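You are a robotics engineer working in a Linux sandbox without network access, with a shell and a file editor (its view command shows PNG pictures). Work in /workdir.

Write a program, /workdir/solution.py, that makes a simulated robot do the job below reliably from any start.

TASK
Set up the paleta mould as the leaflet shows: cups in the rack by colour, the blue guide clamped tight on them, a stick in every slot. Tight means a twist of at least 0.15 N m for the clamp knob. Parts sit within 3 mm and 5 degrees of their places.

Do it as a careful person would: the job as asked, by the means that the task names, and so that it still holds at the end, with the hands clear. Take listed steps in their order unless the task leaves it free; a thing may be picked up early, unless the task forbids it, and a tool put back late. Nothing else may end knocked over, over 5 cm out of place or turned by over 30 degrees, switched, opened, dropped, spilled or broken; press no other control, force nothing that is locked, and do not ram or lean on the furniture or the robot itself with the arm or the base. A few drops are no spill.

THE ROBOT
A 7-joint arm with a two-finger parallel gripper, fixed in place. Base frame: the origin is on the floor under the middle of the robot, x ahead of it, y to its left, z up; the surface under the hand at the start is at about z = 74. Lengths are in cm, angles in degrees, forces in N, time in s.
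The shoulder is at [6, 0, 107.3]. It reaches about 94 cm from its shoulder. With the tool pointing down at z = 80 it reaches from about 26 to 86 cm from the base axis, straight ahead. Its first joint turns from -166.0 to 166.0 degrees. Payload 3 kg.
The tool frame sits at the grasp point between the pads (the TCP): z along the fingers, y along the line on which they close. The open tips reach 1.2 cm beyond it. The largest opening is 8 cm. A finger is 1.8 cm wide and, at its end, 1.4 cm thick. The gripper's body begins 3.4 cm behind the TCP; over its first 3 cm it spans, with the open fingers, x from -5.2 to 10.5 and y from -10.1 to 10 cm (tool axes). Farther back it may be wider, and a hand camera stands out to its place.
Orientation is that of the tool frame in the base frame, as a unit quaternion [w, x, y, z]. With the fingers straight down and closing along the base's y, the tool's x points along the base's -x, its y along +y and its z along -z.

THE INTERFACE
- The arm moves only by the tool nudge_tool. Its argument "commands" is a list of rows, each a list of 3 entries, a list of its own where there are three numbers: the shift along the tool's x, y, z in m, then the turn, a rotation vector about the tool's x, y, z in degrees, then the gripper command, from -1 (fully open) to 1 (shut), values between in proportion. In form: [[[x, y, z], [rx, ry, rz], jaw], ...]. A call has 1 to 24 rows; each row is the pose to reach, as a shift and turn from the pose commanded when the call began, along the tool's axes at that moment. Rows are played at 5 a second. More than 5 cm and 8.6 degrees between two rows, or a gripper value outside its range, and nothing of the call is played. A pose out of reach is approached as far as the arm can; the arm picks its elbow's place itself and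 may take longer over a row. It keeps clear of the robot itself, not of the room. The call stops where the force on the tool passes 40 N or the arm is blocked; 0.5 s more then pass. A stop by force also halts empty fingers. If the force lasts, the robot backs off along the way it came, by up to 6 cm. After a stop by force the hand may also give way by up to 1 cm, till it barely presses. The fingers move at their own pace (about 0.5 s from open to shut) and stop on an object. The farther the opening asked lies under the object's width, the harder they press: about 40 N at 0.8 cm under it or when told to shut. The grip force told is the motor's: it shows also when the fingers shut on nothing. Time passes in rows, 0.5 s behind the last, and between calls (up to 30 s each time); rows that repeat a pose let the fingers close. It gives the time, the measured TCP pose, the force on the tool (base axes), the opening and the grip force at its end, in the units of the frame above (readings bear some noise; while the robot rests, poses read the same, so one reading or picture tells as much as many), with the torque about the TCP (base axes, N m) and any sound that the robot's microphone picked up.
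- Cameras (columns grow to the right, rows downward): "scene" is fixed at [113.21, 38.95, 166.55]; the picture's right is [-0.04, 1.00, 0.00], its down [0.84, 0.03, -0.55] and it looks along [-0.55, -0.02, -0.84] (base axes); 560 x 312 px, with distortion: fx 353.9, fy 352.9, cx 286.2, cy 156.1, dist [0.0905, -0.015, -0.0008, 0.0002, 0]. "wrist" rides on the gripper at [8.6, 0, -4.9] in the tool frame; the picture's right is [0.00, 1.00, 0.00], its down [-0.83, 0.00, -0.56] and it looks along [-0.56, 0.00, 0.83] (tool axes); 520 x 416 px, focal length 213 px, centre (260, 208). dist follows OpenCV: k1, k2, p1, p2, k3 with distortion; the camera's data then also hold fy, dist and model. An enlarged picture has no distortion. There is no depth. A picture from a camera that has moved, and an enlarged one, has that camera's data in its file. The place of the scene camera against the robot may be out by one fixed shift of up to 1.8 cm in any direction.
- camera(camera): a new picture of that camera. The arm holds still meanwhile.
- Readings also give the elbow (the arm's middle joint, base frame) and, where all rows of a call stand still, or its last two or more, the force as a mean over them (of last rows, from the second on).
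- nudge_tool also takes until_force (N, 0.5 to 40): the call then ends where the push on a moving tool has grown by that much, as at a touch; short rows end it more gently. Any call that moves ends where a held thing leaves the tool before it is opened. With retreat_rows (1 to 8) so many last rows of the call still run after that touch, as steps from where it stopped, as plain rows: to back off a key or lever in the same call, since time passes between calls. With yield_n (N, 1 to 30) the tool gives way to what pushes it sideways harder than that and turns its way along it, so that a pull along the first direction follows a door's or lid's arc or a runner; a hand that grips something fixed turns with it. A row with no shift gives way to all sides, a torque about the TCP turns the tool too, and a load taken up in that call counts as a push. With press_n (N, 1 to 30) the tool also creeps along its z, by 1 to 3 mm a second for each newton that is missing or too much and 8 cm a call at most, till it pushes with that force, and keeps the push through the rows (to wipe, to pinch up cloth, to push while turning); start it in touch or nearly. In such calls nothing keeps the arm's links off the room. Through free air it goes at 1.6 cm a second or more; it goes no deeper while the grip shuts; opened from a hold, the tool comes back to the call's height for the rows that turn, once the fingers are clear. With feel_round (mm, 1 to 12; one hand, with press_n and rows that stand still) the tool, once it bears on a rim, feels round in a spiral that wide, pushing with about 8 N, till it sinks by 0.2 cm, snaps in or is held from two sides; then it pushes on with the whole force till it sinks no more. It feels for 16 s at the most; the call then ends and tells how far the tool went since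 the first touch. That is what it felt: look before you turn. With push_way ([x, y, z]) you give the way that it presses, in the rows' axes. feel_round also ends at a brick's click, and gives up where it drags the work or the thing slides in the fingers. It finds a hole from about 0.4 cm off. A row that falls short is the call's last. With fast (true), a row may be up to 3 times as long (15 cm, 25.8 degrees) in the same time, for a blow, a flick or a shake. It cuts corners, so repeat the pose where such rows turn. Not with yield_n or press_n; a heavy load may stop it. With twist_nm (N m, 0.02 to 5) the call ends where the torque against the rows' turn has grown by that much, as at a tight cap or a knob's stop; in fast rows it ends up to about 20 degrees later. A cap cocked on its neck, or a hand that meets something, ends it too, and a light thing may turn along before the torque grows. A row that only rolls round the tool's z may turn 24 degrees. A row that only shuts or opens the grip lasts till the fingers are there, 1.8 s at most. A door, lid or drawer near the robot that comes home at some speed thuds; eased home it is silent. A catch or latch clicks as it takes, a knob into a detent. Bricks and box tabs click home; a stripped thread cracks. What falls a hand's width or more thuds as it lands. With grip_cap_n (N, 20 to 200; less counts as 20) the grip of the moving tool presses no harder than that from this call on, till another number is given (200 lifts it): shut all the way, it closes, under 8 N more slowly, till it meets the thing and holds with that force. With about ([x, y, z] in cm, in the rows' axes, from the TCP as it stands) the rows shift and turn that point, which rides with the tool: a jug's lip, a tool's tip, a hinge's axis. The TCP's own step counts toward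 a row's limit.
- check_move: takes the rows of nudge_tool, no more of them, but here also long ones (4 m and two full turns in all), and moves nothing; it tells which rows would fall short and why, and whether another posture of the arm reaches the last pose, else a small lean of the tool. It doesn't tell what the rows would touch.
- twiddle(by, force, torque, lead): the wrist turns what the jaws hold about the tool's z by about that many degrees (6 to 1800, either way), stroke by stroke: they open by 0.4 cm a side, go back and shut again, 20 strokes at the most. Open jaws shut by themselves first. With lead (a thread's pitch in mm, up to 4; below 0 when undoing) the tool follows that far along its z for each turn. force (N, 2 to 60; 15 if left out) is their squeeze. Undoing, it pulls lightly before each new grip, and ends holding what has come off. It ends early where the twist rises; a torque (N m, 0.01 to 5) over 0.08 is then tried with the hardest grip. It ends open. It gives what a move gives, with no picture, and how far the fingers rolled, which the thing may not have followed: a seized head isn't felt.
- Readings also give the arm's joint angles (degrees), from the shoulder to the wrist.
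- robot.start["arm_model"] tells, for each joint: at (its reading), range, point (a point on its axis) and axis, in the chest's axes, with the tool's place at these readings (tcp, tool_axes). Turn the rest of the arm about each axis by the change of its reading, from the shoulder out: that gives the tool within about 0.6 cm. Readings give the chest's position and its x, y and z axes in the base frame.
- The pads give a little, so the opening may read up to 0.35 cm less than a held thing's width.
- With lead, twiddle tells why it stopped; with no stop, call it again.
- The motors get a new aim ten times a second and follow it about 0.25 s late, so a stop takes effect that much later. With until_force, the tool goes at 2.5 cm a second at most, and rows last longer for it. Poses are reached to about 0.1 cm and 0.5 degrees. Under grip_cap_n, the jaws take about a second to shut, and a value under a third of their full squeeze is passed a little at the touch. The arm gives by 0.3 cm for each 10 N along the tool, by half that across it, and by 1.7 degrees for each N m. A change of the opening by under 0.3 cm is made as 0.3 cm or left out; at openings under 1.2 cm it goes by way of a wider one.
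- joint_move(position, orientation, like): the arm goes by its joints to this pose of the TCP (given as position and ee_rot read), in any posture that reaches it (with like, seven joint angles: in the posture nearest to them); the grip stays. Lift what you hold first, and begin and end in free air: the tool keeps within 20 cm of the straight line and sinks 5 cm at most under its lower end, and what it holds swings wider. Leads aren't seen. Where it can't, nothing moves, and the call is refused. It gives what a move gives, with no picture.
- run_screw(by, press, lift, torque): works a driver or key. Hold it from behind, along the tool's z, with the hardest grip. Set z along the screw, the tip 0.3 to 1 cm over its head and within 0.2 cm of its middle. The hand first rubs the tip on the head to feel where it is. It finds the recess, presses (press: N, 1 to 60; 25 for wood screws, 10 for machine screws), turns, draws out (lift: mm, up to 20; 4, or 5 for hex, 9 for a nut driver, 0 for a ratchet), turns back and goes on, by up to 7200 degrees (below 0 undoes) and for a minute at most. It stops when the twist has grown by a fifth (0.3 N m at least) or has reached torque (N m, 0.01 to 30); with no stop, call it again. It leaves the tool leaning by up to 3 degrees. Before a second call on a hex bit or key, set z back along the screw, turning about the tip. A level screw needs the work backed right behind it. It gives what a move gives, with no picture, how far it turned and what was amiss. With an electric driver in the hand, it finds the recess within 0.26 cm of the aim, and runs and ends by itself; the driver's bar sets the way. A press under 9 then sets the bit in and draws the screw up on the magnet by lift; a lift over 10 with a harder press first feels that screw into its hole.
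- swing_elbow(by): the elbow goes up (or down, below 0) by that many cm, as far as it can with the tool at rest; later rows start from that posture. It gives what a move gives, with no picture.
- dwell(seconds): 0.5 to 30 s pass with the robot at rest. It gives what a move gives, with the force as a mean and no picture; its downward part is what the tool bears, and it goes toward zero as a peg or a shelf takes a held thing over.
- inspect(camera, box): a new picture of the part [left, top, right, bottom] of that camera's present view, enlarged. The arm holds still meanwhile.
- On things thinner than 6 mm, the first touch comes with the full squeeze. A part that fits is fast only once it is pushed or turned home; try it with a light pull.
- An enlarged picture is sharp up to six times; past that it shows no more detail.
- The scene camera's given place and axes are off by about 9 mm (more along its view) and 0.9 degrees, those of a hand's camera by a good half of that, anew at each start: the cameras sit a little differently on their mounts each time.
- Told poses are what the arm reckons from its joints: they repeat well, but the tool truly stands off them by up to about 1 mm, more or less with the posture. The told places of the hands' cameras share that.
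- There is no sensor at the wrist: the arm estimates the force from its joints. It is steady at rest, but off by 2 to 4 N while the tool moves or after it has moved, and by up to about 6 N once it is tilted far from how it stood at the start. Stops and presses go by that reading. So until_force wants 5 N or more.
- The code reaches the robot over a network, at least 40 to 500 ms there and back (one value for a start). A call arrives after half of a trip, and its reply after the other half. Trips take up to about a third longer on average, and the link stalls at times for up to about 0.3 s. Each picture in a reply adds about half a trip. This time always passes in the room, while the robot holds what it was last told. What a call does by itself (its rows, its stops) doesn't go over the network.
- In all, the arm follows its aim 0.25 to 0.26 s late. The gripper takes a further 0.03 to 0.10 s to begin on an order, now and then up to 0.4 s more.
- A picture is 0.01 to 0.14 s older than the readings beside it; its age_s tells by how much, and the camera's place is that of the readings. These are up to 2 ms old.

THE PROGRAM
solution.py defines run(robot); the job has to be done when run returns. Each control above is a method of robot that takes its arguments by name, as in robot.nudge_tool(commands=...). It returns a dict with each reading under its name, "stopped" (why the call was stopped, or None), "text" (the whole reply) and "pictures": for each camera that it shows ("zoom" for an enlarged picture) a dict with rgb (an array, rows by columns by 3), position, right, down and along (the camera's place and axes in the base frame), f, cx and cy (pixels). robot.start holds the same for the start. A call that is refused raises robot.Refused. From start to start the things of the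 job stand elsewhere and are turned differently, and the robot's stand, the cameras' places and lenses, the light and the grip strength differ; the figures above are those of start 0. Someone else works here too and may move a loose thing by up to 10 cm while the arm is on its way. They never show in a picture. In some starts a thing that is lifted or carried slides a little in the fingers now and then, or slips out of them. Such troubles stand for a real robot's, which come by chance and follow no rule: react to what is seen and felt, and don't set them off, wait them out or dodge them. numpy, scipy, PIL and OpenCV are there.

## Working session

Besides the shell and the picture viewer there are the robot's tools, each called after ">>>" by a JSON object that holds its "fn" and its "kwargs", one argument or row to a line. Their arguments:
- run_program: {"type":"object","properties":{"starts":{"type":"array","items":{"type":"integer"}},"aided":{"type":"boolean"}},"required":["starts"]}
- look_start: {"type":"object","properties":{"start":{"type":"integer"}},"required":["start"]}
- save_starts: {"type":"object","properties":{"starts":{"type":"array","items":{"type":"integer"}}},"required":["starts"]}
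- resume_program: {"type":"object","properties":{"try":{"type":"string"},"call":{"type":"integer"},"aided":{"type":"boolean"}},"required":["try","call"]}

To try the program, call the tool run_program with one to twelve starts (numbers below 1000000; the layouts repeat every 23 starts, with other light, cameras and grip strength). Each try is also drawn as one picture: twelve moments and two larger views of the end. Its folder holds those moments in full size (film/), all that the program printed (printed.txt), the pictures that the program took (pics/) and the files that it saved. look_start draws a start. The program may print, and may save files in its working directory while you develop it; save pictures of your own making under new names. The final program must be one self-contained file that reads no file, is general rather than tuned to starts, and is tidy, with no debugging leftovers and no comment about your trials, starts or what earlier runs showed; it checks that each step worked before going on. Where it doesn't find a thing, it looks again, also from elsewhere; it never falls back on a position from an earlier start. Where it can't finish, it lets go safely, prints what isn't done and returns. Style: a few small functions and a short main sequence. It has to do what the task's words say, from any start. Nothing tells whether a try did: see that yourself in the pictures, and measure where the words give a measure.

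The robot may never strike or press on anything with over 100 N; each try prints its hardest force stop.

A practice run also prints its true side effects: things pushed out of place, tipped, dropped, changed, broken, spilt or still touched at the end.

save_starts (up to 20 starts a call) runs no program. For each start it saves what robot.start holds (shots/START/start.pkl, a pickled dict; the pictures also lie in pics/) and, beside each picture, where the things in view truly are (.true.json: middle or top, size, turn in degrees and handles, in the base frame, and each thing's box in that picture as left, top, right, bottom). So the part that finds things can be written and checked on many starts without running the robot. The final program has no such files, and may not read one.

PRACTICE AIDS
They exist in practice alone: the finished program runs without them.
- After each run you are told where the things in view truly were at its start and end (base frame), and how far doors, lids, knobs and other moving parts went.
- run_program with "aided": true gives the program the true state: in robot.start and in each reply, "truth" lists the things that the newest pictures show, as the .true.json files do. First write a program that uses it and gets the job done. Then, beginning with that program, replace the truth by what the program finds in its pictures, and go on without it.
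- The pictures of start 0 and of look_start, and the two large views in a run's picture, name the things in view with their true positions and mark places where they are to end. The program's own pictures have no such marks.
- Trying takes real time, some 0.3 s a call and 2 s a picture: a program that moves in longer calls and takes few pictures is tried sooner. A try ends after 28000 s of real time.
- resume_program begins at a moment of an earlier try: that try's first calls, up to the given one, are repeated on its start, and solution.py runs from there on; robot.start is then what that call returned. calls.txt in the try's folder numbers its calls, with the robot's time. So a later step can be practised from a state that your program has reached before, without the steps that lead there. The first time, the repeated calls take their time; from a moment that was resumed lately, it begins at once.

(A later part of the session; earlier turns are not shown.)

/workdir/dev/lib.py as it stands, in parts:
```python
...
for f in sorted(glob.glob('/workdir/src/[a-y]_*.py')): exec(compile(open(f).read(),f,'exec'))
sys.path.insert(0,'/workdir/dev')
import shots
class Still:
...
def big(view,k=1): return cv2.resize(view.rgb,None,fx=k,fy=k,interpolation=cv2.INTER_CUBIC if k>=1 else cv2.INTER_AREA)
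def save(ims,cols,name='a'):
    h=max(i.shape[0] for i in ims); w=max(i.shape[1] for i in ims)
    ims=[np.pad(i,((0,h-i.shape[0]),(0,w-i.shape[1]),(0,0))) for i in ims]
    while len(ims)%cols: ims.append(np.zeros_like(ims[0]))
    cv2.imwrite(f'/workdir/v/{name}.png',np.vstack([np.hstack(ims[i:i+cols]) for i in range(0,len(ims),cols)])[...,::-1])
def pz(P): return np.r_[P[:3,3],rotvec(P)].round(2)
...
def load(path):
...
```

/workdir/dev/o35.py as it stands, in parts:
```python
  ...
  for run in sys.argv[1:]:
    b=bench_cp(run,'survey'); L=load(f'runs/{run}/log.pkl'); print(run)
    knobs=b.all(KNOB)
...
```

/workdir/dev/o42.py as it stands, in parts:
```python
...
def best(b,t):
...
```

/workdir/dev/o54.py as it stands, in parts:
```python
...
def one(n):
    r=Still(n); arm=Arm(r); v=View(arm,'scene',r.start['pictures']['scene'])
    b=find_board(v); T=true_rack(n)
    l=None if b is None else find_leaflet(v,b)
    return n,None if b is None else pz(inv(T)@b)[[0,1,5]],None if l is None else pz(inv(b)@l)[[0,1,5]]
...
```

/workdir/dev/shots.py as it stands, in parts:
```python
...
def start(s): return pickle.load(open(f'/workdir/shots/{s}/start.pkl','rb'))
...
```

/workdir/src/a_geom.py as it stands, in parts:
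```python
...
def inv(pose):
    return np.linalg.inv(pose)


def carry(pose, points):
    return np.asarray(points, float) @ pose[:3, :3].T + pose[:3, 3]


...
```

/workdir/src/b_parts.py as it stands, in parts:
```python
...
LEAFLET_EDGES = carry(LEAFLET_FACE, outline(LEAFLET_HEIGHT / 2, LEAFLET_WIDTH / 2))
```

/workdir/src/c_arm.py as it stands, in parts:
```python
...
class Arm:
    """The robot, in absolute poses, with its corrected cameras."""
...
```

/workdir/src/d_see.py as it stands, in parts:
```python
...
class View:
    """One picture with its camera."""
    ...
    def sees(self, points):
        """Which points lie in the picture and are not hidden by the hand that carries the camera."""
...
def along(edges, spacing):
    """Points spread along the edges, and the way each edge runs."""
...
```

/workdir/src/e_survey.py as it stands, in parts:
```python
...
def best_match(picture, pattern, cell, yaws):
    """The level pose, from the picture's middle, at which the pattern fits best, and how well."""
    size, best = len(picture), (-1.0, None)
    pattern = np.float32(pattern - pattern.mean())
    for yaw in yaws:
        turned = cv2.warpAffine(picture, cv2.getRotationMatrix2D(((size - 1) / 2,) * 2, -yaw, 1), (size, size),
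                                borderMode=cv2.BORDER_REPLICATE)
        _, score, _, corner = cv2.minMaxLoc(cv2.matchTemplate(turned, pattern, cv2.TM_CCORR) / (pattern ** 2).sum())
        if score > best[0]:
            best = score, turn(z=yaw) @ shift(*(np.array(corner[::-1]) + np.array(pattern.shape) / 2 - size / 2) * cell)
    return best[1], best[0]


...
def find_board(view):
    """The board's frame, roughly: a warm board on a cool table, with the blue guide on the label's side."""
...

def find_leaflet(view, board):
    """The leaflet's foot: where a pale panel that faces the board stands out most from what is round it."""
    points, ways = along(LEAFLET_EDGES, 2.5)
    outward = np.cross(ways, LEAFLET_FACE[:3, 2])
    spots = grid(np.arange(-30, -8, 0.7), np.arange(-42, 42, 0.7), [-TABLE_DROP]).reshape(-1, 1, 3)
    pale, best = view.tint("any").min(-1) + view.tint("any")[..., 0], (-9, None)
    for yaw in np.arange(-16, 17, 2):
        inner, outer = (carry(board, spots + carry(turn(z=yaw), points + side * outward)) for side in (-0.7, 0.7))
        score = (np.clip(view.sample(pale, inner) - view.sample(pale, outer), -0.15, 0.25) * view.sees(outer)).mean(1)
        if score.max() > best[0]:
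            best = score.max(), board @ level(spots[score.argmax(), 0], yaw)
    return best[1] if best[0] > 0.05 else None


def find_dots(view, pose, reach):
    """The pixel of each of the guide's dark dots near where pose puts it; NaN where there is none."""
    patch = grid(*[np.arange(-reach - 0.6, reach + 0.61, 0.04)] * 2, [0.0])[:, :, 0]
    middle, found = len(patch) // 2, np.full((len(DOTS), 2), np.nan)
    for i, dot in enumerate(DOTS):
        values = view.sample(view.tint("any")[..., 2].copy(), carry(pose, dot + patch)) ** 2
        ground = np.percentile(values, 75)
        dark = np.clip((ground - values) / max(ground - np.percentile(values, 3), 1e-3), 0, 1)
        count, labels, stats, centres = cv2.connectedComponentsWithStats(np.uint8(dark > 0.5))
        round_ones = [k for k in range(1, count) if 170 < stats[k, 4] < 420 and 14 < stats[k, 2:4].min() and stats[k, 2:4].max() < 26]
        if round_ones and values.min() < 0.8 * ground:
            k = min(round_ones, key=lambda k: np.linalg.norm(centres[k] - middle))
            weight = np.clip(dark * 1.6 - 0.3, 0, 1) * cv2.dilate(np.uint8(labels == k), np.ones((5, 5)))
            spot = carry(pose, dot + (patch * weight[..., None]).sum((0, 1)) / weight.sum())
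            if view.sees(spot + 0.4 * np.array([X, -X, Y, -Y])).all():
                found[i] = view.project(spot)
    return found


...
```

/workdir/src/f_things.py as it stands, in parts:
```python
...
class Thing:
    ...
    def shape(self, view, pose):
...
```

```bash
cd /workdir && grep find_board runs/056_*/out.txt; cat > dev/o55.py <<'E'
import sys,os; sys.path.insert(0,'/workdir/dev')
from lib import *
import lib
src=open('src/e_survey.py').read(); a=src.index('def find_leaflet'); b=src.index('def find_dots') if 'def find_dots' in src[a:] else src.index('\n\n\ndef ',a)
b=src.index('\n\n\ndef ',a)
exec(src[a:b].replace('return best[1] if best[0] > 0.05 else None','return best'),lib.__dict__)
from multiprocessing import Pool
def one(n):
    r=Still(n); arm=Arm(r); v=View(arm,'scene',r.start['pictures']['scene'])
    b=find_board(v); s,l=lib.find_leaflet(v,b)
    return round(float(s),3),n,v.sees(carry(l,along(LEAFLET_EDGES,2.5)[0])).mean().round(2),pz(inv(b)@l)[[0,1,5]]
ims=[]
for run in ('056_start29','056_start14'):
    L=load(f'runs/{run}/log.pkl'); L['arm'].skew={'wrist':np.eye(4),'scene':np.eye(4)}
    for v in L['fb']:
        if v.camera=='wrist':
            b=find_board(v)
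            if b is not None: s,l=lib.find_leaflet(v,b); print(run,s,pz(inv(b)@l),v.sees(carry(l,along(LEAFLET_EDGES,2.5)[0])).mean())
            ims.append(big(v))
save(ims,3)
ns=sorted(int(d) for d in os.listdir('shots') if d.isdigit())
R=sorted(Pool(2).map(one,ns),key=lambda r:r[0])
for r in R[:8]: print(r)
print(np.percentile([r[0] for r in R],[25,50,75]), min(r[2] for r in R), np.min([r[3] for r in R],0), np.max([r[3] for r in R],0))
E
python3 dev/o55.py
```

```text
runs/056_start14/out.txt:[3] find_board scene None
runs/056_start14/out.txt:[6] find_board scene None
runs/056_start14/out.txt:[7] find_board wrist [ 5.59 56.76 75.2   0.    0.   90.04]
runs/056_start29/out.txt:[3] find_board scene None
runs/056_start29/out.txt:[7] find_board scene None
runs/056_start29/out.txt:[8] find_board wrist [56.7   4.98 75.2   0.    0.   -0.21]
056_start29 0.07475474 [-27.2  41.3  -1.2   0.    0.    0. ] 0.9137931034482759
056_start14 0.20748548 [-13.9 -29.4  -1.2   0.    0.   -4. ] 0.9310344827586207
(0.131, 12, np.float64(0.95), array([-16.7, -30.8,  -2. ]))
(0.159, 291, np.float64(1.0), array([-16. , -27.3,   0. ]))
(0.16, 437, np.float64(1.0), array([-12.5, -24.5,   2. ]))
(0.161, 454, np.float64(1.0), array([-14.6, -28.7,   0. ]))
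(0.168, 412, np.float64(1.0), array([-13.9, -31.5,  -0. ]))
(0.174, 424, np.float64(1.0), array([-12.5, -25.2,  -0. ]))
(0.175, 442, np.float64(1.0), array([-14.6, -32.2,   2. ]))
(0.176, 32, np.float64(1.0), array([-15.3, -26.6,  -2. ]))
[0.2  0.21 0.22] 0.95 [-18.1 -35.   -6. ] [-12.5 -19.6   4. ]
```

View /workdir/v/a.png

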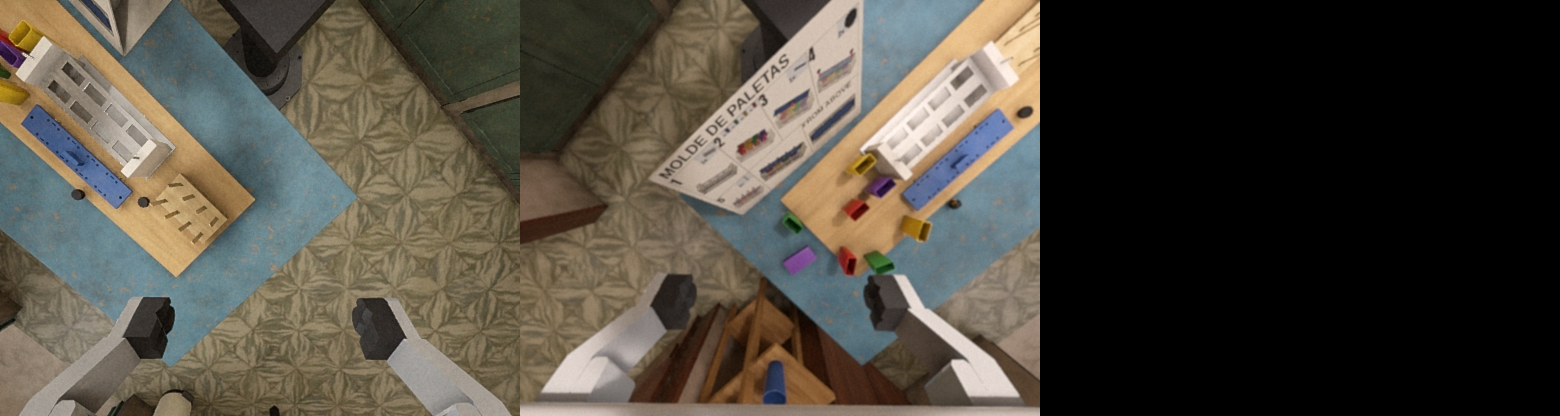

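```bash
cd /workdir && sed -i 's/return best\[1\] if best\[0\] > 0.05 else None/return best[1] if best[0] > 0.1 else None/' src/e_survey.py && dev/final && cat src/d_see.py && sed -n 1,35p src/e_survey.py
```

```text
  2203  14390 111792 solution.py


# ---------------------------------------------------------------- pictures

def camera_pose(picture):
    pose = shift(*picture["position"])
    pose[:3, :3] = Rotation.from_matrix(np.transpose([picture[k] for k in ("right", "down", "along")])).as_matrix()
    return pose


class View:
    """One picture with its camera."""

    def __init__(self, arm, camera, picture):
        self.arm, self.camera, self.rgb = arm, camera, picture["rgb"]
        self.told, self.tool, self.width = camera_pose(picture), arm.pose, arm.width
        self.focal = np.array([picture["f"], picture.get("fy", picture["f"])])
        self.centre = np.array([picture["cx"], picture["cy"]]) - 0.5
        self.dist = picture.get("dist")
        self.tints = {}

    @property
    def pose(self):
        return self.told @ self.arm.skew[self.camera]

    def project(self, points):
        local = carry(inv(self.pose), points)
        flat = np.clip(local[..., :2] / np.maximum(local[..., 2:], 1e-3), -9, 9)
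        if self.dist is not None:
            k1, k2, p1, p2, k3 = self.dist
            x, y = flat[..., 0], flat[..., 1]
            r = np.minimum(x * x + y * y, 1.5)
            flat = flat * (1 + r * (k1 + r * (k2 + r * k3)))[..., None] + np.stack(
                [2 * p1 * x * y + p2 * (r + 2 * x * x), p1 * (r + 2 * y * y) + 2 * p2 * x * y], -1)
        return flat * self.focal + self.centre

    def scale(self, points):
        """Pixels to the cm at the points."""
        return self.focal[0] / np.linalg.norm(points - self.pose[:3, 3], axis=-1)

    def sees(self, points):
        """Which points lie in the picture and are not hidden by the hand that carries the camera."""
        pixels = self.project(points)
        seen = ((pixels > 2) & (pixels < np.array(self.rgb.shape[1::-1]) - 3)).all(-1)
        if self.camera == "wrist":
            eye, local = carry(inv(self.tool), self.pose[:3, 3]), carry(inv(self.tool), points)
            for x in (1.0, 0.0, -1.0):
                share = (x - eye[0]) / np.minimum(local[..., 0] - eye[0], -1e-3)
                hit = eye + share[..., None] * (local - eye)
                aside = np.abs(hit[..., 1]) - self.width / 2
                finger = (aside > -0.1) & (aside < 1.6 + 0.5 * np.maximum(-hit[..., 2], 0)) & (hit[..., 2] < 1.35)
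                seen &= ~((share < 1) & (finger | (hit[..., 2] < -2.6)))
        return seen

    def sample(self, image, points):
        return pick(image, self.project(points))

    def tint(self, name):
        """A map of how much each pixel looks like the named material; 0.5 is the border."""
        self.tints = self.tints or tints(self.rgb * self.arm.gain[self.camera], self.focal[0])
        return self.tints[name]


def pick(image, pixels):
    """The image's values at pixels of any array shape."""
    flat = np.float32(pixels).reshape(-1, 2)
    padded = np.concatenate([flat, np.zeros((-len(flat) % 256, 2), np.float32)]).reshape(-1, 256, 2)
    values = cv2.remap(image, padded, None, cv2.INTER_LINEAR, borderMode=cv2.BORDER_REPLICATE)
    return values.reshape(-1, *image.shape[2:])[:len(flat)].reshape(*pixels.shape[:-1], *image.shape[2:])


def ramp(value, low, high):
    return np.clip((value - low) / (high - low), 0, 1)


def tints(rgb, focal):
    """For each material, a map of how much each pixel looks like it."""
    rgb = cv2.GaussianBlur(np.float32(rgb), (0, 0), 0.7)
    r, g, b = np.moveaxis(rgb, -1, 0)
    total = r + g + b + 10
    u, v = (r - g) / total, (g - b) / total
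    maps = {"red": ramp(u, 0.2, 0.34) * ramp(v, 0.19, 0.12),
            "yellow": ramp(v - 0.35 * u, 0.115, 0.19) * ramp(u, -0.02, 0.04),
            "green": ramp(np.minimum(-u, v), 0.02, 0.1),
            "purple": ramp(np.minimum(1.5 * u, -v), 0.02, 0.12),
            "brass": ramp(v + 0.5 * u, 0.2, 0.27) * ramp(u, 0.0, 0.05),
            "black": ramp(total, 330, 200) * ramp(u + v + 9 / total, -0.06, -0.015) * ramp(u + v, 0.2, 0.13),
            "blue": ramp(-v, 0.03, 0.1) * ramp(u, 0.05, 0.02) * ramp(u - v, 0.0, 0.035),
            "warm": (r - b) / (r + b + 6),
            "wood": ramp(u + v, 0.03, 0.1) * ramp(total, 50, 110),
            "white": ramp(np.abs(u + v - 0.03), 0.13, 0.09) * ramp(total, 200, 330),
            "any": np.sqrt(rgb / 255)}
    hollows = {name: binary_fill_holes(maps[name] > 0.5) & (maps[name] <= 0.5) for name in COLOURS}
    for name in COLOURS:
        maps[name][np.any(list(hollows.values()), 0)] = 0
        maps[name][hollows[name]] = 1
    maps["cup"] = np.max([maps[name] for name in COLOURS], 0)
    maps["cover"] = np.maximum(maps["cup"], maps["blue"])
    maps["black"] *= 1 - maps["cup"]
    maps["knob"] = np.maximum(maps["black"], maps["brass"])
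    maps["pale"] = np.log(g + 8) - 3 * u + 0.6 * maps["wood"]
    pale = cv2.GaussianBlur(maps["pale"], (0, 0), focal / 300)
    ridge = cv2.morphologyEx(pale, cv2.MORPH_TOPHAT, np.ones((int(focal / 24) * 2 + 1,) * 2, np.uint8))
    maps["stick"] = ramp(ridge, 0.05, 0.14) * maps["wood"] * (1 - maps["cup"])
    return maps


def balance(view, board):
    """Sets the camera's colour gains so that the board's wood has its usual colour."""
    points = carry(board, grid(np.arange(-10, 21.0), np.arange(-38, 39.0), [0.0]).reshape(-1, 3))
    colours = view.sample(np.float32(view.rgb), points[view.sees(points)])
    warm = (colours[:, 0] - colours[:, 2]) / (colours[:, 0] + colours[:, 2] + 6)
    colours = colours[(warm > np.percentile(warm, 45)) & (warm < np.percentile(warm, 85))]
    view.arm.gain[view.camera] = WOOD / np.median(colours[colours[:, 1] >= np.median(colours[:, 1])], 0)
    view.tints = {}


# ---------------------------------------------------------------- fitting edges

def along(edges, spacing):
    """Points spread along the edges, and the way each edge runs."""
    counts = np.round(np.linalg.norm(edges[:, 1] - edges[:, 0], axis=1) / spacing + 0.3).astype(int)
    which = np.repeat(np.arange(len(edges)), counts)
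    share = (np.arange(len(which)) - np.repeat(np.cumsum(counts) - counts, counts) + 0.5) / counts[which]
    ways = edges[which, 1] - edges[which, 0]
    return edges[which, 0] + ways * share[:, None], unit(ways)


def silhouette(view, pose, corners):
    """The edges that bound a convex body in the picture; the body lies to their left."""
    return loop(corners[cv2.convexHull(np.float32(view.project(carry(pose, corners))), clockwise=True, returnPoints=False)[:, 0]])


def snap(view, pose, edges, material, reach):
    """Searches across the edges, up to reach cm, for where the picture shows them."""
    points, ways = along(edges, max(0.2, np.linalg.norm(edges[:, 1] - edges[:, 0], axis=1).sum() / 300))
    seen = view.sees(carry(pose, points))
    points, ways = points[seen], ways[seen]
    if len(points) < 4:
        return None
    pixels, scale = view.project(carry(pose, points)), view.scale(carry(pose, points))
    run = unit(view.project(carry(pose, points + 0.02 * ways)) - pixels)
    normal = np.stack([-run[:, 1], run[:, 0]], 1)
    span = np.maximum(reach * scale, 2.5)
    offsets = span[:, None] * np.linspace(-1, 1, 25)
    spots = pixels[:, None] + offsets[..., None] * normal[:, None]
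    gap = np.maximum(span / 10, 0.8)[:, None, None] * normal[:, None]

    def drop(image, gap):
        return np.mean([pick(image, spots + k * run[:, None] - gap) - pick(image, spots + k * run[:, None] + gap) for k in (-1.5, 0, 1.5)], 0)

    change = drop(view.tint("any"), gap)
    step = 3 * np.linalg.norm(change, axis=-1)
    if material == "dark":
        step = np.maximum(-2 * change.sum(-1), 0)
    elif material == "warm":
        step = np.maximum(drop(view.tint(material), gap), 0)
    elif material != "any":
        step *= np.clip(drop(view.tint(material), 2.5 * gap) + (0.1 if reach > 0.3 else 0.7), 0.05, 1)
    best = np.clip((step * (1 - 0.5 * np.linspace(-1, 1, 25) ** 2)).argmax(1), 1, 23)
    rows = np.arange(len(best))
    before, peak, after = step[rows, best - 1], step[rows, best], step[rows, best + 1]
    nudge = np.clip((after - before) / np.maximum(4 * peak - 2 * (before + after), 1e-4), -1, 1)
    found = pixels + (offsets[rows, best] + nudge * span / 12)[:, None] * normal
    return points, found, normal, np.clip(peak / 0.25, 0, 1), 1 / np.maximum(scale * reach / 5, 0.6)


def fit(views, pose, shape, spread, reaches, about=np.eye(4)):
    """Moves a pose till the shape's edges meet the pictures' edges.

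    shape(view, pose) lists (edges, material); spread holds the expected errors of the three shifts
    and turns, in the frame `about` of the thing, with 0 for those that stay. Gives the pose and the
    share of the edges that was found.
    """
    spread = np.array(spread, float)
    free, values, base, back = spread > 0, np.zeros(np.count_nonzero(spread)), pose @ about, inv(about)

    def posed(values):
        full = np.zeros(6)
        full[free] = values * spread[free]
        return base @ shift(*full[:3]) @ turn(*full[3:]) @ back

    def misses(values):
        moved = posed(values)
        return np.concatenate([((view.project(carry(moved, points)) - found) * normal).sum(1) * sharpness
                               for view, (points, found, normal, _, sharpness) in matches])

    share = 0.0
    for reach in reaches:
        matches = [(view, snap(view, pose, edges, material, reach)) for view in views for edges, material in shape(view, pose)]
        matches = [(view, match) for view, match in matches if match]
        if not matches:
            return pose, 0.0
        strength = np.concatenate([match[3] for _, match in matches])
        miss = misses(values)
        slope = np.stack([misses(values + 1e-3 * row) - miss for row in np.eye(len(values))], 1) / 1e-3
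        step = np.zeros(len(values))
        for softness in (4, 2, 1.5, 1, 1):
            weight = strength / (1 + ((miss + slope @ step) / softness) ** 2) ** 2
            step = -np.linalg.solve((slope.T * weight) @ slope + 4 * np.eye(len(values)), (slope.T * weight) @ miss + 4 * values)
        values = values + step
        pose, share = posed(values), np.mean(strength * (np.abs(miss + slope @ step) < 1.5))
    return pose, share


def best_fit(views, guesses, *how):
    """The best of the fits that start from each of the guesses."""
    return max((fit(views, guess, *how) for guess in guesses), key=lambda found: found[1])


def fixed(edges, material="any"):
    return lambda view, pose: [(edges, material)]


# ---------------------------------------------------------------- the board and what is fixed on it

def overhead(pose, half, cell):
    """A square grid of points on the plane of pose; rows run along x."""
    axis = np.arange(-half, half + cell / 2, cell)
    return carry(pose, grid(axis, axis, [0.0])[:, :, 0])


def best_match(picture, pattern, cell, yaws):
    """The level pose, from the picture's middle, at which the pattern fits best, and how well."""
    size, best = len(picture), (-1.0, None)
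    pattern = np.float32(pattern - pattern.mean())
    for yaw in yaws:
        turned = cv2.warpAffine(picture, cv2.getRotationMatrix2D(((size - 1) / 2,) * 2, -yaw, 1), (size, size),
                                borderMode=cv2.BORDER_REPLICATE)
        _, score, _, corner = cv2.minMaxLoc(cv2.matchTemplate(turned, pattern, cv2.TM_CCORR) / (pattern ** 2).sum())
        if score > best[0]:
            best = score, turn(z=yaw) @ shift(*(np.array(corner[::-1]) + np.array(pattern.shape) / 2 - size / 2) * cell)
    return best[1], best[0]


def spot(views, material, near, size, half, yaws):
    """Where on the plane of near a rectangle of the material stands out best, and how well."""
    cell, margin = 0.25, min(size) / 4 + 0.5
    points = overhead(near, half, cell)
    seen = [view.sees(points) for view in views]
    shown = sum(view.sample(view.tint(material), points) * mask for view, mask in zip(views, seen))
    picture = np.float32(shown / np.maximum(sum(seen), min(len(views), 2)))
    spots = grid(*[np.arange(-count, count + 1) * cell for count in ((np.array(size) / 2 + margin) // cell)])
    pose, score = best_match(picture, ramp((np.array(size) / 2 - np.abs(spots)).min(-1), -cell / 2, cell / 2), cell, yaws)
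    return near @ pose, score
```

>>> {"fn": "run_program", "kwargs": {
  "starts": [1000,1001,1002,1003,1004,1005]
}}

```text
start 1000: the program ran to its end; ended at 1258 s after 687 calls; force stops 0; side effects: none; picture: runs/057_start1000/film.png
truly, at the start (base frame, cm): red paleta cup middle [63.0, 21.3, 79.6], turned -101.0 degrees; paleta stick middle [31.7, 63.5, 80.9], turned 135.0 degrees; red paleta cup middle [80.5, 34.9, 79.6], turned 165.0 degrees; paleta stick middle [27.5, 59.3, 80.9], turned 135.0 degrees; yellow paleta cup middle [56.1, 25.5, 79.6], turned 139.0 degrees; paleta stick middle [28.7, 66.5, 80.9], turned 135.0 degrees; yellow paleta cup middle [72.2, 38.4, 79.6], turned 89.0 degrees; paleta stick middle [24.5, 62.3, 80.9], turned 135.0 degrees; green paleta cup middle [71.8, 31.5, 79.6], turned 135.0 degrees; paleta stick middle [25.8, 69.5, 80.9], turned 135.0 degrees; green paleta cup middle [66.8, 15.2, 79.6], turned 135.0 degrees; paleta stick middle [21.5, 65.2, 80.9], turned 135.0 degrees; purple paleta cup middle [60.8, 31.8, 79.6], turned 135.0 degrees; paleta stick middle [22.8, 72.4, 80.9], turned 135.0 degrees; purple paleta cup middle [72.1, 20.5, 79.6], turned 135.0 degrees; paleta stick middle [18.6, 68.2, 80.9], turned 135.0 degrees
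truly, at the end (base frame, cm): red paleta cup middle [52.8, 38.2, 80.1], turned -45.0 degrees; paleta stick middle [40.4, 43.4, 81.8], turned 134.0 degrees; red paleta cup middle [49.1, 34.6, 80.1], turned 135.0 degrees; paleta stick middle [44.7, 39.0, 81.8], turned 134.0 degrees; yellow paleta cup middle [44.7, 39.0, 80.1], turned 135.0 degrees; paleta stick middle [44.1, 47.0, 81.8], turned 134.0 degrees; yellow paleta cup middle [48.5, 42.7, 80.1], turned 135.0 degrees; paleta stick middle [48.4, 42.7, 81.8], turned 134.0 degrees; green paleta cup middle [40.4, 43.4, 80.1], turned 135.0 degrees; paleta stick middle [52.8, 38.2, 81.8], turned 135.0 degrees; green paleta cup middle [44.1, 47.1, 80.1], turned 135.0 degrees; paleta stick middle [49.0, 34.6, 81.8], turned 134.0 degrees; purple paleta cup middle [36.1, 47.8, 80.1], turned 135.0 degrees; paleta stick middle [36.1, 47.9, 81.8], turned 134.0 degrees; purple paleta cup middle [39.7, 51.5, 80.1], turned 135.0 degrees; paleta stick middle [39.7, 51.5, 81.8], turned 135.0 degrees
The mould is set up.

start 1001: the program ran to its end; ended at 1468 s after 795 calls; force stops 0; side effects: none; picture: runs/057_start1001/film.png
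truly, at the start (base frame, cm): red paleta cup middle [60.5, -18.5, 79.6], turned 90.0 degrees; paleta stick middle [62.3, 32.5, 80.9], turned 90.0 degrees; red paleta cup middle [71.7, -37.9, 75.1], turned -2.0 degrees; paleta stick middle [56.3, 32.5, 80.9], turned 90.0 degrees; yellow paleta cup middle [53.3, -13.5, 79.6], turned 122.0 degrees; paleta stick middle [62.3, 36.7, 80.9], turned 90.0 degrees; yellow paleta cup middle [75.7, -16.2, 79.6], turned -148.0 degrees; paleta stick middle [56.3, 36.7, 80.9], turned 90.0 degrees; green paleta cup middle [76.5, -22.7, 79.6], turned -176.0 degrees; paleta stick middle [62.3, 40.9, 80.9], turned 90.0 degrees; green paleta cup middle [48.3, -29.1, 79.6], turned -106.0 degrees; paleta stick middle [56.3, 40.9, 80.9], turned 90.0 degrees; purple paleta cup middle [65.7, -12.0, 79.6], turned -66.0 degrees; paleta stick middle [62.3, 45.1, 80.9], turned 90.0 degrees; purple paleta cup middle [57.9, -26.3, 79.6], turned 75.0 degrees; paleta stick middle [56.3, 45.1, 80.9], turned 90.0 degrees
truly, at the end (base frame, cm): red paleta cup middle [59.6, -0.3, 80.1], turned 90.0 degrees; paleta stick middle [54.4, 18.2, 81.8], turned 90.0 degrees; red paleta cup middle [54.3, -0.3, 80.1], turned -90.0 degrees; paleta stick middle [59.6, 12.0, 81.8], turned 90.0 degrees; yellow paleta cup middle [59.6, 5.9, 80.1], turned -90.0 degrees; paleta stick middle [54.4, 12.0, 81.8], turned 89.0 degrees; yellow paleta cup middle [54.3, 5.9, 80.1], turned -90.0 degrees; paleta stick middle [59.6, 5.9, 81.8], turned 90.0 degrees; green paleta cup middle [59.6, 12.1, 80.1], turned -90.0 degrees; paleta stick middle [59.5, -0.3, 81.8], turned 90.0 degrees; green paleta cup middle [54.3, 12.1, 80.1], turned -90.0 degrees; paleta stick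 middle [54.3, -0.3, 81.8], turned 90.0 degrees; purple paleta cup middle [54.3, 18.3, 80.1], turned -90.0 degrees; paleta stick middle [54.4, 5.9, 81.8], turned 90.0 degrees; purple paleta cup middle [59.5, 18.3, 80.1], turned 90.0 degrees; paleta stick middle [59.6, 18.1, 81.8], turned 90.0 degrees
The mould is set up.

start 1002: the program ran to its end; ended at 1523 s after 777 calls; force stops 0; side effects: none; picture: runs/057_start1002/film.png
truly, at the start (base frame, cm): red paleta cup middle [73.8, 25.9, 79.6], turned 162.0 degrees; paleta stick middle [35.2, 67.1, 80.9], turned 135.0 degrees; red paleta cup middle [85.4, 35.4, 79.6], turned 102.0 degrees; paleta stick middle [31.0, 62.8, 80.9], turned 135.0 degrees; yellow paleta cup middle [54.6, 25.3, 79.6], turned -31.0 degrees; paleta stick middle [32.3, 70.0, 80.9], turned 135.0 degrees; yellow paleta cup middle [69.7, 40.7, 79.6], turned 135.0 degrees; paleta stick middle [28.0, 65.8, 80.9], turned 135.0 degrees; green paleta cup middle [74.8, 43.1, 79.6], turned 81.0 degrees; paleta stick middle [29.3, 73.0, 80.9], turned 135.0 degrees; green paleta cup middle [79.2, 12.8, 75.1], turned 44.0 degrees; paleta stick middle [25.1, 68.8, 80.9], turned 135.0 degrees; purple paleta cup middle [64.3, 35.4, 79.6], turned 135.0 degrees; paleta stick middle [26.3, 76.0, 80.9], turned 135.0 degrees; purple paleta cup middle [80.0, 22.3, 79.6], turned 59.0 degrees; paleta stick middle [22.1, 71.7, 80.9], turned 135.0 degrees
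truly, at the end (base frame, cm): red paleta cup middle [52.8, 38.1, 80.1], turned -45.0 degrees; paleta stick middle [52.8, 37.9, 81.8], turned 135.0 degrees; red paleta cup middle [56.5, 41.9, 80.1], turned -45.0 degrees; paleta stick middle [48.4, 42.4, 81.8], turned 135.0 degrees; yellow paleta cup middle [48.4, 42.5, 80.1], turned -45.0 degrees; paleta stick middle [47.8, 50.4, 81.8], turned 135.0 degrees; yellow paleta cup middle [52.1, 46.3, 80.1], turned 135.0 degrees; paleta stick middle [43.4, 54.8, 81.8], turned 135.0 degrees; green paleta cup middle [44.2, 46.9, 80.1], turned 135.0 degrees; paleta stick middle [44.1, 46.7, 81.8], turned 135.0 degrees; green paleta cup middle [47.8, 50.7, 80.1], turned -45.0 degrees; paleta stick middle [52.0, 46.1, 81.8], turned 135.0 degrees; purple paleta cup middle [43.4, 55.0, 80.1], turned 135.0 degrees; paleta stick middle [39.7, 51.2, 81.8], turned 135.0 degrees; purple paleta cup middle [39.6, 51.3, 80.1], turned 135.0 degrees; paleta stick middle [56.5, 41.7, 81.8], turned 135.0 degrees
The mould is set up.

start 1003: the program ran to its end; ended at 1608 s after 913 calls; force stops 0; side effects: none; picture: runs/057_start1003/film.png
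truly, at the start (base frame, cm): red paleta cup middle [33.5, 60.5, 79.6], turned -180.0 degrees; paleta stick middle [-17.5, 62.3, 80.9], turned -180.0 degrees; red paleta cup middle [44.3, 69.7, 79.6], turned 37.0 degrees; paleta stick middle [-17.5, 56.3, 80.9], turned -180.0 degrees; yellow paleta cup middle [25.5, 53.0, 79.6], turned -180.0 degrees; paleta stick middle [-21.7, 62.3, 80.9], turned -180.0 degrees; yellow paleta cup middle [25.6, 75.4, 79.6], turned -145.0 degrees; paleta stick middle [-21.7, 56.3, 80.9], turned -180.0 degrees; green paleta cup middle [38.6, 76.1, 79.6], turned -22.0 degrees; paleta stick middle [-25.9, 62.3, 80.9], turned -180.0 degrees; green paleta cup middle [47.4, 52.0, 78.4], turned 94.0 degrees; paleta stick middle [-25.9, 56.3, 80.9], turned -180.0 degrees; purple paleta cup middle [25.5, 60.5, 79.6], turned -180.0 degrees; paleta stick middle [-30.1, 62.3, 80.9], turned -180.0 degrees; purple paleta cup middle [54.4, 62.7, 75.1], turned -99.0 degrees; paleta stick middle [-30.1, 56.3, 80.9], turned -180.0 degrees
truly, at the end (base frame, cm): red paleta cup middle [15.3, 59.3, 80.1], turned 180.0 degrees; paleta stick middle [15.4, 59.2, 81.8], turned 180.0 degrees; red paleta cup middle [15.3, 54.1, 80.1], turned 180.0 degrees; paleta stick middle [15.5, 53.9, 81.8], turned 180.0 degrees; yellow paleta cup middle [9.2, 54.2, 80.1], turned 180.0 degrees; paleta stick middle [-3.3, 54.1, 81.8], turned 180.0 degrees; yellow paleta cup middle [9.1, 59.3, 80.1], turned 0.0 degrees; paleta stick middle [9.2, 59.2, 81.8], turned 180.0 degrees; green paleta cup middle [2.9, 54.2, 80.1], turned 180.0 degrees; paleta stick middle [2.9, 59.3, 81.8], turned 179.0 degrees; green paleta cup middle [3.0, 59.4, 80.1], turned 180.0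 degrees; paleta stick middle [-3.2, 59.3, 81.8], turned 180.0 degrees; purple paleta cup middle [-3.2, 59.4, 80.1], turned 179.0 degrees; paleta stick middle [9.2, 54.0, 81.8], turned 180.0 degrees; purple paleta cup middle [-3.3, 54.3, 80.1], turned 180.0 degrees; paleta stick middle [3.0, 54.0, 81.8], turned 180.0 degrees
The mould is set up.

start 1004: the program ran to its end; ended at 1681 s after 757 calls; force stops 0; side effects: none; picture: runs/057_start1004/film.png
truly, at the start (base frame, cm): red paleta cup middle [35.0, 62.0, 79.6], turned -58.0 degrees; paleta stick middle [-17.5, 62.3, 80.9], turned -180.0 degrees; red paleta cup middle [41.7, 76.3, 79.6], turned 178.0 degrees; paleta stick middle [-17.5, 56.3, 80.9], turned -180.0 degrees; yellow paleta cup middle [28.5, 49.7, 79.6], turned 136.0 degrees; paleta stick middle [-21.7, 62.3, 80.9], turned -180.0 degrees; yellow paleta cup middle [28.8, 75.3, 79.6], turned 52.0 degrees; paleta stick middle [-21.7, 56.3, 80.9], turned -180.0 degrees; green paleta cup middle [35.7, 71.9, 79.6], turned -94.0 degrees; paleta stick middle [-25.9, 62.3, 80.9], turned -180.0 degrees; green paleta cup middle [43.8, 49.8, 79.6], turned -133.0 degrees; paleta stick middle [-25.9, 56.3, 80.9], turned -180.0 degrees; purple paleta cup middle [25.5, 60.5, 79.6], turned -180.0 degrees; paleta stick middle [-30.1, 62.3, 80.9], turned -180.0 degrees; purple paleta cup middle [42.7, 65.3, 79.6], turned 29.0 degrees; paleta stick middle [-30.1, 56.3, 80.9], turned -180.0 degrees
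truly, at the end (base frame, cm): red paleta cup middle [15.4, 54.3, 80.1], turned 0.0 degrees; paleta stick middle [9.1, 54.3, 81.8], turned 180.0 degrees; red paleta cup middle [15.3, 59.6, 80.1], turned 0.0 degrees; paleta stick middle [2.9, 54.4, 81.8], turned 180.0 degrees; yellow paleta cup middle [9.1, 54.4, 80.1], turned 180.0 degrees; paleta stick middle [9.1, 59.5, 81.8], turned 180.0 degrees; yellow paleta cup middle [9.1, 59.6, 80.1], turned 180.0 degrees; paleta stick middle [3.0, 59.5, 81.8], turned -180.0 degrees; green paleta cup middle [3.0, 59.6, 80.1], turned 0.0 degrees; paleta stick middle [15.4, 59.4, 81.8], turned -180.0 degrees; green paleta cup middle [2.9, 54.4, 80.1], turned 0.0 degrees; paleta stick middle [-3.1, 59.7, 81.8], turned 180.0 degrees; purple paleta cup middle [-3.3, 59.7, 80.1], turned 180.0 degrees; paleta stick middle [-3.2, 54.4, 81.8], turned 180.0 degrees; purple paleta cup middle [-3.3, 54.4, 80.1], turned 179.0 degrees; paleta stick middle [15.4, 54.2, 81.8], turned 180.0 degrees
The mould is set up.

start 1005: the program ran to its end; ended at 1382 s after 724 calls; force stops 0; side effects: none; picture: runs/057_start1005/film.png
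truly, at the start (base frame, cm): red paleta cup middle [66.3, 20.1, 79.6], turned -71.0 degrees; paleta stick middle [35.3, 60.0, 80.9], turned 135.0 degrees; red paleta cup middle [87.8, 27.6, 79.6], turned -83.0 degrees; paleta stick middle [31.0, 55.7, 80.9], turned 135.0 degrees; yellow paleta cup middle [57.8, 21.2, 79.6], turned 65.0 degrees; paleta stick middle [32.3, 63.0, 80.9], turned 135.0 degrees; yellow paleta cup middle [72.3, 36.4, 79.6], turned -80.0 degrees; paleta stick middle [28.0, 58.7, 80.9], turned 135.0 degrees; green paleta cup middle [79.5, 33.8, 79.6], turned 50.0 degrees; paleta stick middle [29.3, 65.9, 80.9], turned 135.0 degrees; green paleta cup middle [77.4, 5.4, 76.4], turned -41.0 degrees; paleta stick middle [25.1, 61.7, 80.9], turned 135.0 degrees; purple paleta cup middle [64.4, 28.3, 79.6], turned 135.0 degrees; paleta stick middle [26.4, 68.9, 80.9], turned 135.0 degrees; purple paleta cup middle [73.4, 20.3, 79.6], turned 146.0 degrees; paleta stick middle [22.1, 64.7, 80.9], turned 135.0 degrees
truly, at the end (base frame, cm): red paleta cup middle [52.8, 31.2, 80.1], turned -45.0 degrees; paleta stick middle [39.7, 44.5, 81.8], turned 135.0 degrees; red paleta cup middle [56.5, 34.9, 80.1], turned 135.0 degrees; paleta stick middle [52.8, 31.2, 81.8], turned 135.0 degrees; yellow paleta cup middle [52.1, 39.3, 80.1], turned 134.0 degrees; paleta stick middle [44.0, 40.1, 81.8], turned 135.0 degrees; yellow paleta cup middle [48.5, 35.6, 80.1], turned -45.0 degrees; paleta stick middle [56.5, 35.0, 81.8], turned 135.0 degrees; green paleta cup middle [47.8, 43.6, 80.1], turned 135.0 degrees; paleta stick middle [47.8, 43.7, 81.8], turned 135.0 degrees; green paleta cup middle [44.0, 40.0, 80.1], turned 135.0 degrees; paleta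 stick middle [48.5, 35.7, 81.8], turned 135.0 degrees; purple paleta cup middle [43.3, 48.1, 80.1], turned 135.0 degrees; paleta stick middle [43.4, 48.1, 81.8], turned 135.0 degrees; purple paleta cup middle [39.7, 44.4, 80.1], turned 135.0 degrees; paleta stick middle [52.1, 39.4, 81.8], turned 135.0 degrees
The mould is set up.
```

```bash
cd /workdir && cat > dev/ends.py <<'E'
import sys,cv2,numpy as np,glob
ims=[]
for r in sys.argv[1:]:
    im=cv2.imread(sorted(glob.glob(f'/workdir/runs/{r}/film/*.png'))[-1])
    cv2.putText(im,r,(4,14),0,.5,(0,255,255),1); ims.append(im)
h=max(i.shape[0] for i in ims); w=max(i.shape[1] for i in ims)
ims=[np.pad(i,((0,h-i.shape[0]),(0,w-i.shape[1]),(0,0))) for i in ims]
while len(ims)%3: ims.append(ims[0]*0)
cv2.imwrite('/workdir/v/a.png',np.vstack([np.hstack(ims[i:i+3]) for i in range(0,len(ims),3)]))
E
python3 dev/ends.py $(cd runs; ls -d 057_*); ls runs/057_start1000 runs/057_start1000/pics | head -20; ls runs/057_start1000/pics | wc -l; for r in runs/057_*; do echo $r $(grep -c twiddle $r/calls.txt) $(grep -ci "left the tool\|thud" $r/calls.txt); done; grep twiddle runs/057_start1000/calls.txt
```

```text
runs/057_start1000:
calls.txt
film
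film.png
pics
printed.txt
solution.py

runs/057_start1000/pics:
000_scene.json
000_scene.png
000_wrist.json
000_wrist.png
002_scene.json
002_scene.png
004_wrist.json
004_wrist.png
005_zoom.json
005_zoom.png
009_wrist.json
458
runs/057_start1000 9 0
runs/057_start1001 10 0
runs/057_start1002 10 0
runs/057_start1003 10 0
runs/057_start1004 10 0
runs/057_start1005 10 0
375 571.3 s twiddle
378 612.2 s twiddle
381 653.3 s twiddle
384 701.8 s twiddle
424 794.4 s twiddle
427 835.4 s twiddle
430 876.1 s twiddle
433 917.0 s twiddle
436 931.0 s twiddle
```

View /workdir/v/a.png

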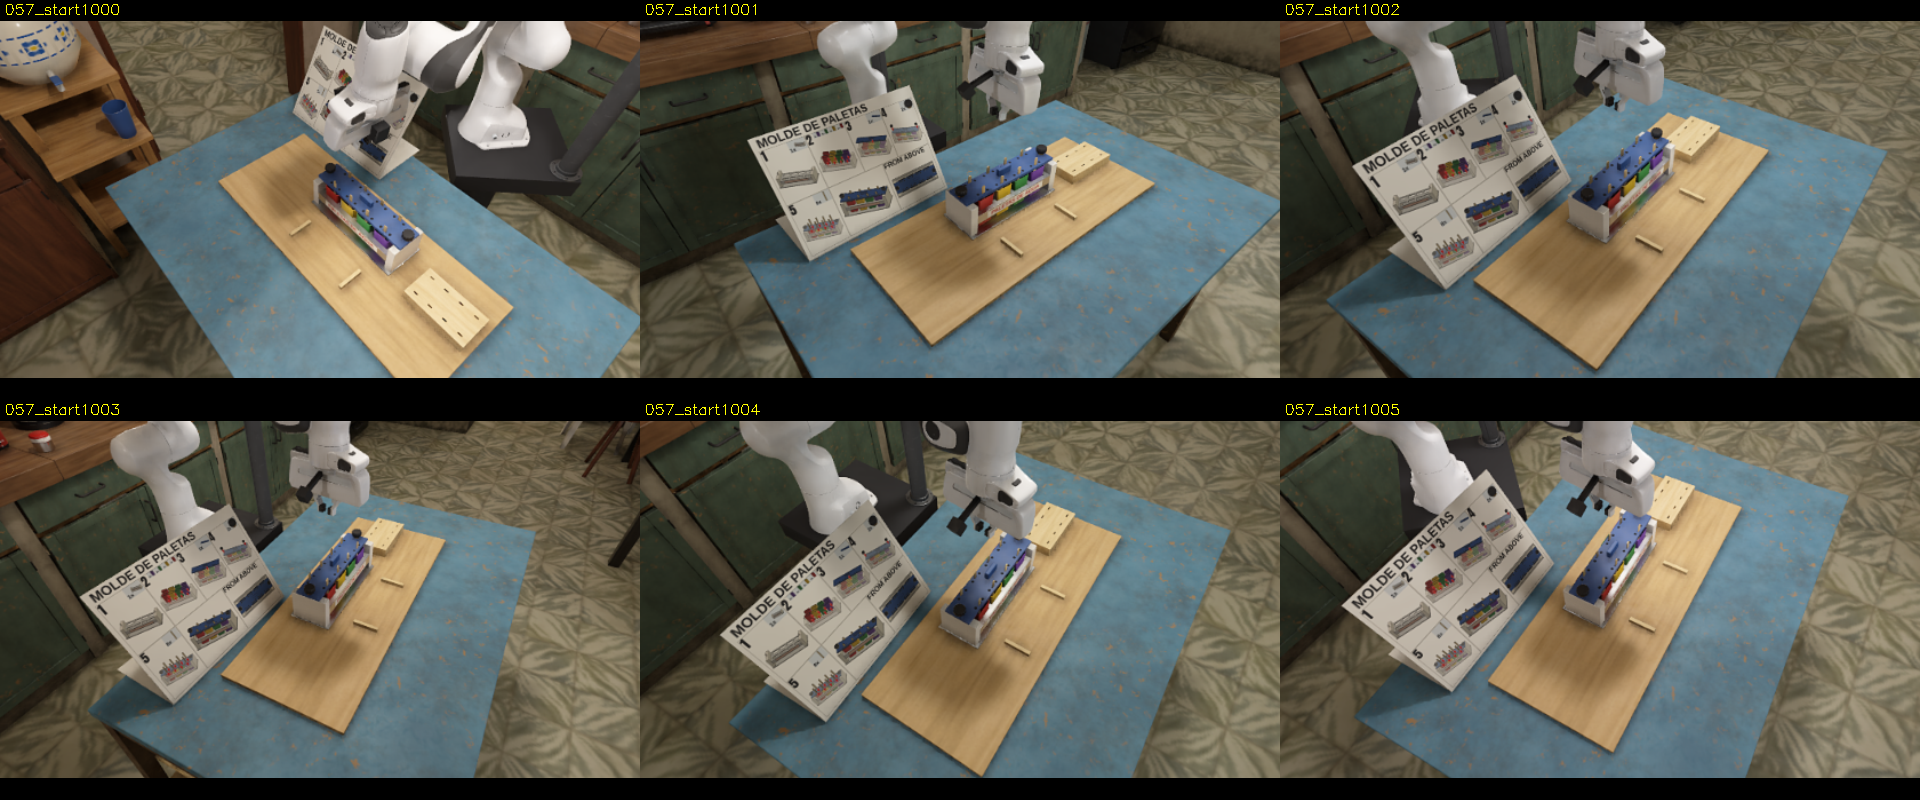

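```bash
cd /workdir && md5sum solution.py && cp solution.py /tmp/sol_before.py && dev/final && md5sum solution.py && cmp solution.py /tmp/sol_before.py && wc -l solution.py && ls runs | tail -8 && cat dev/ends.py
```

```text
d0cb620e563a5ab2fe3f8a231f9cc2e4  solution.py
  2203  14390 111792 solution.py
d0cb620e563a5ab2fe3f8a231f9cc2e4  solution.py
2203 solution.py
056_start14
056_start29
057_start1000
057_start1001
057_start1002
057_start1003
057_start1004
057_start1005
import sys,cv2,numpy as np,glob
ims=[]
for r in sys.argv[1:]:
    im=cv2.imread(sorted(glob.glob(f'/workdir/runs/{r}/film/*.png'))[-1])
    cv2.putText(im,r,(4,14),0,.5,(0,255,255),1); ims.append(im)
h=max(i.shape[0] for i in ims); w=max(i.shape[1] for i in ims)
ims=[np.pad(i,((0,h-i.shape[0]),(0,w-i.shape[1]),(0,0))) for i in ims]
while len(ims)%3: ims.append(ims[0]*0)
cv2.imwrite('/workdir/v/a.png',np.vstack([np.hstack(ims[i:i+3]) for i in range(0,len(ims),3)]))
```

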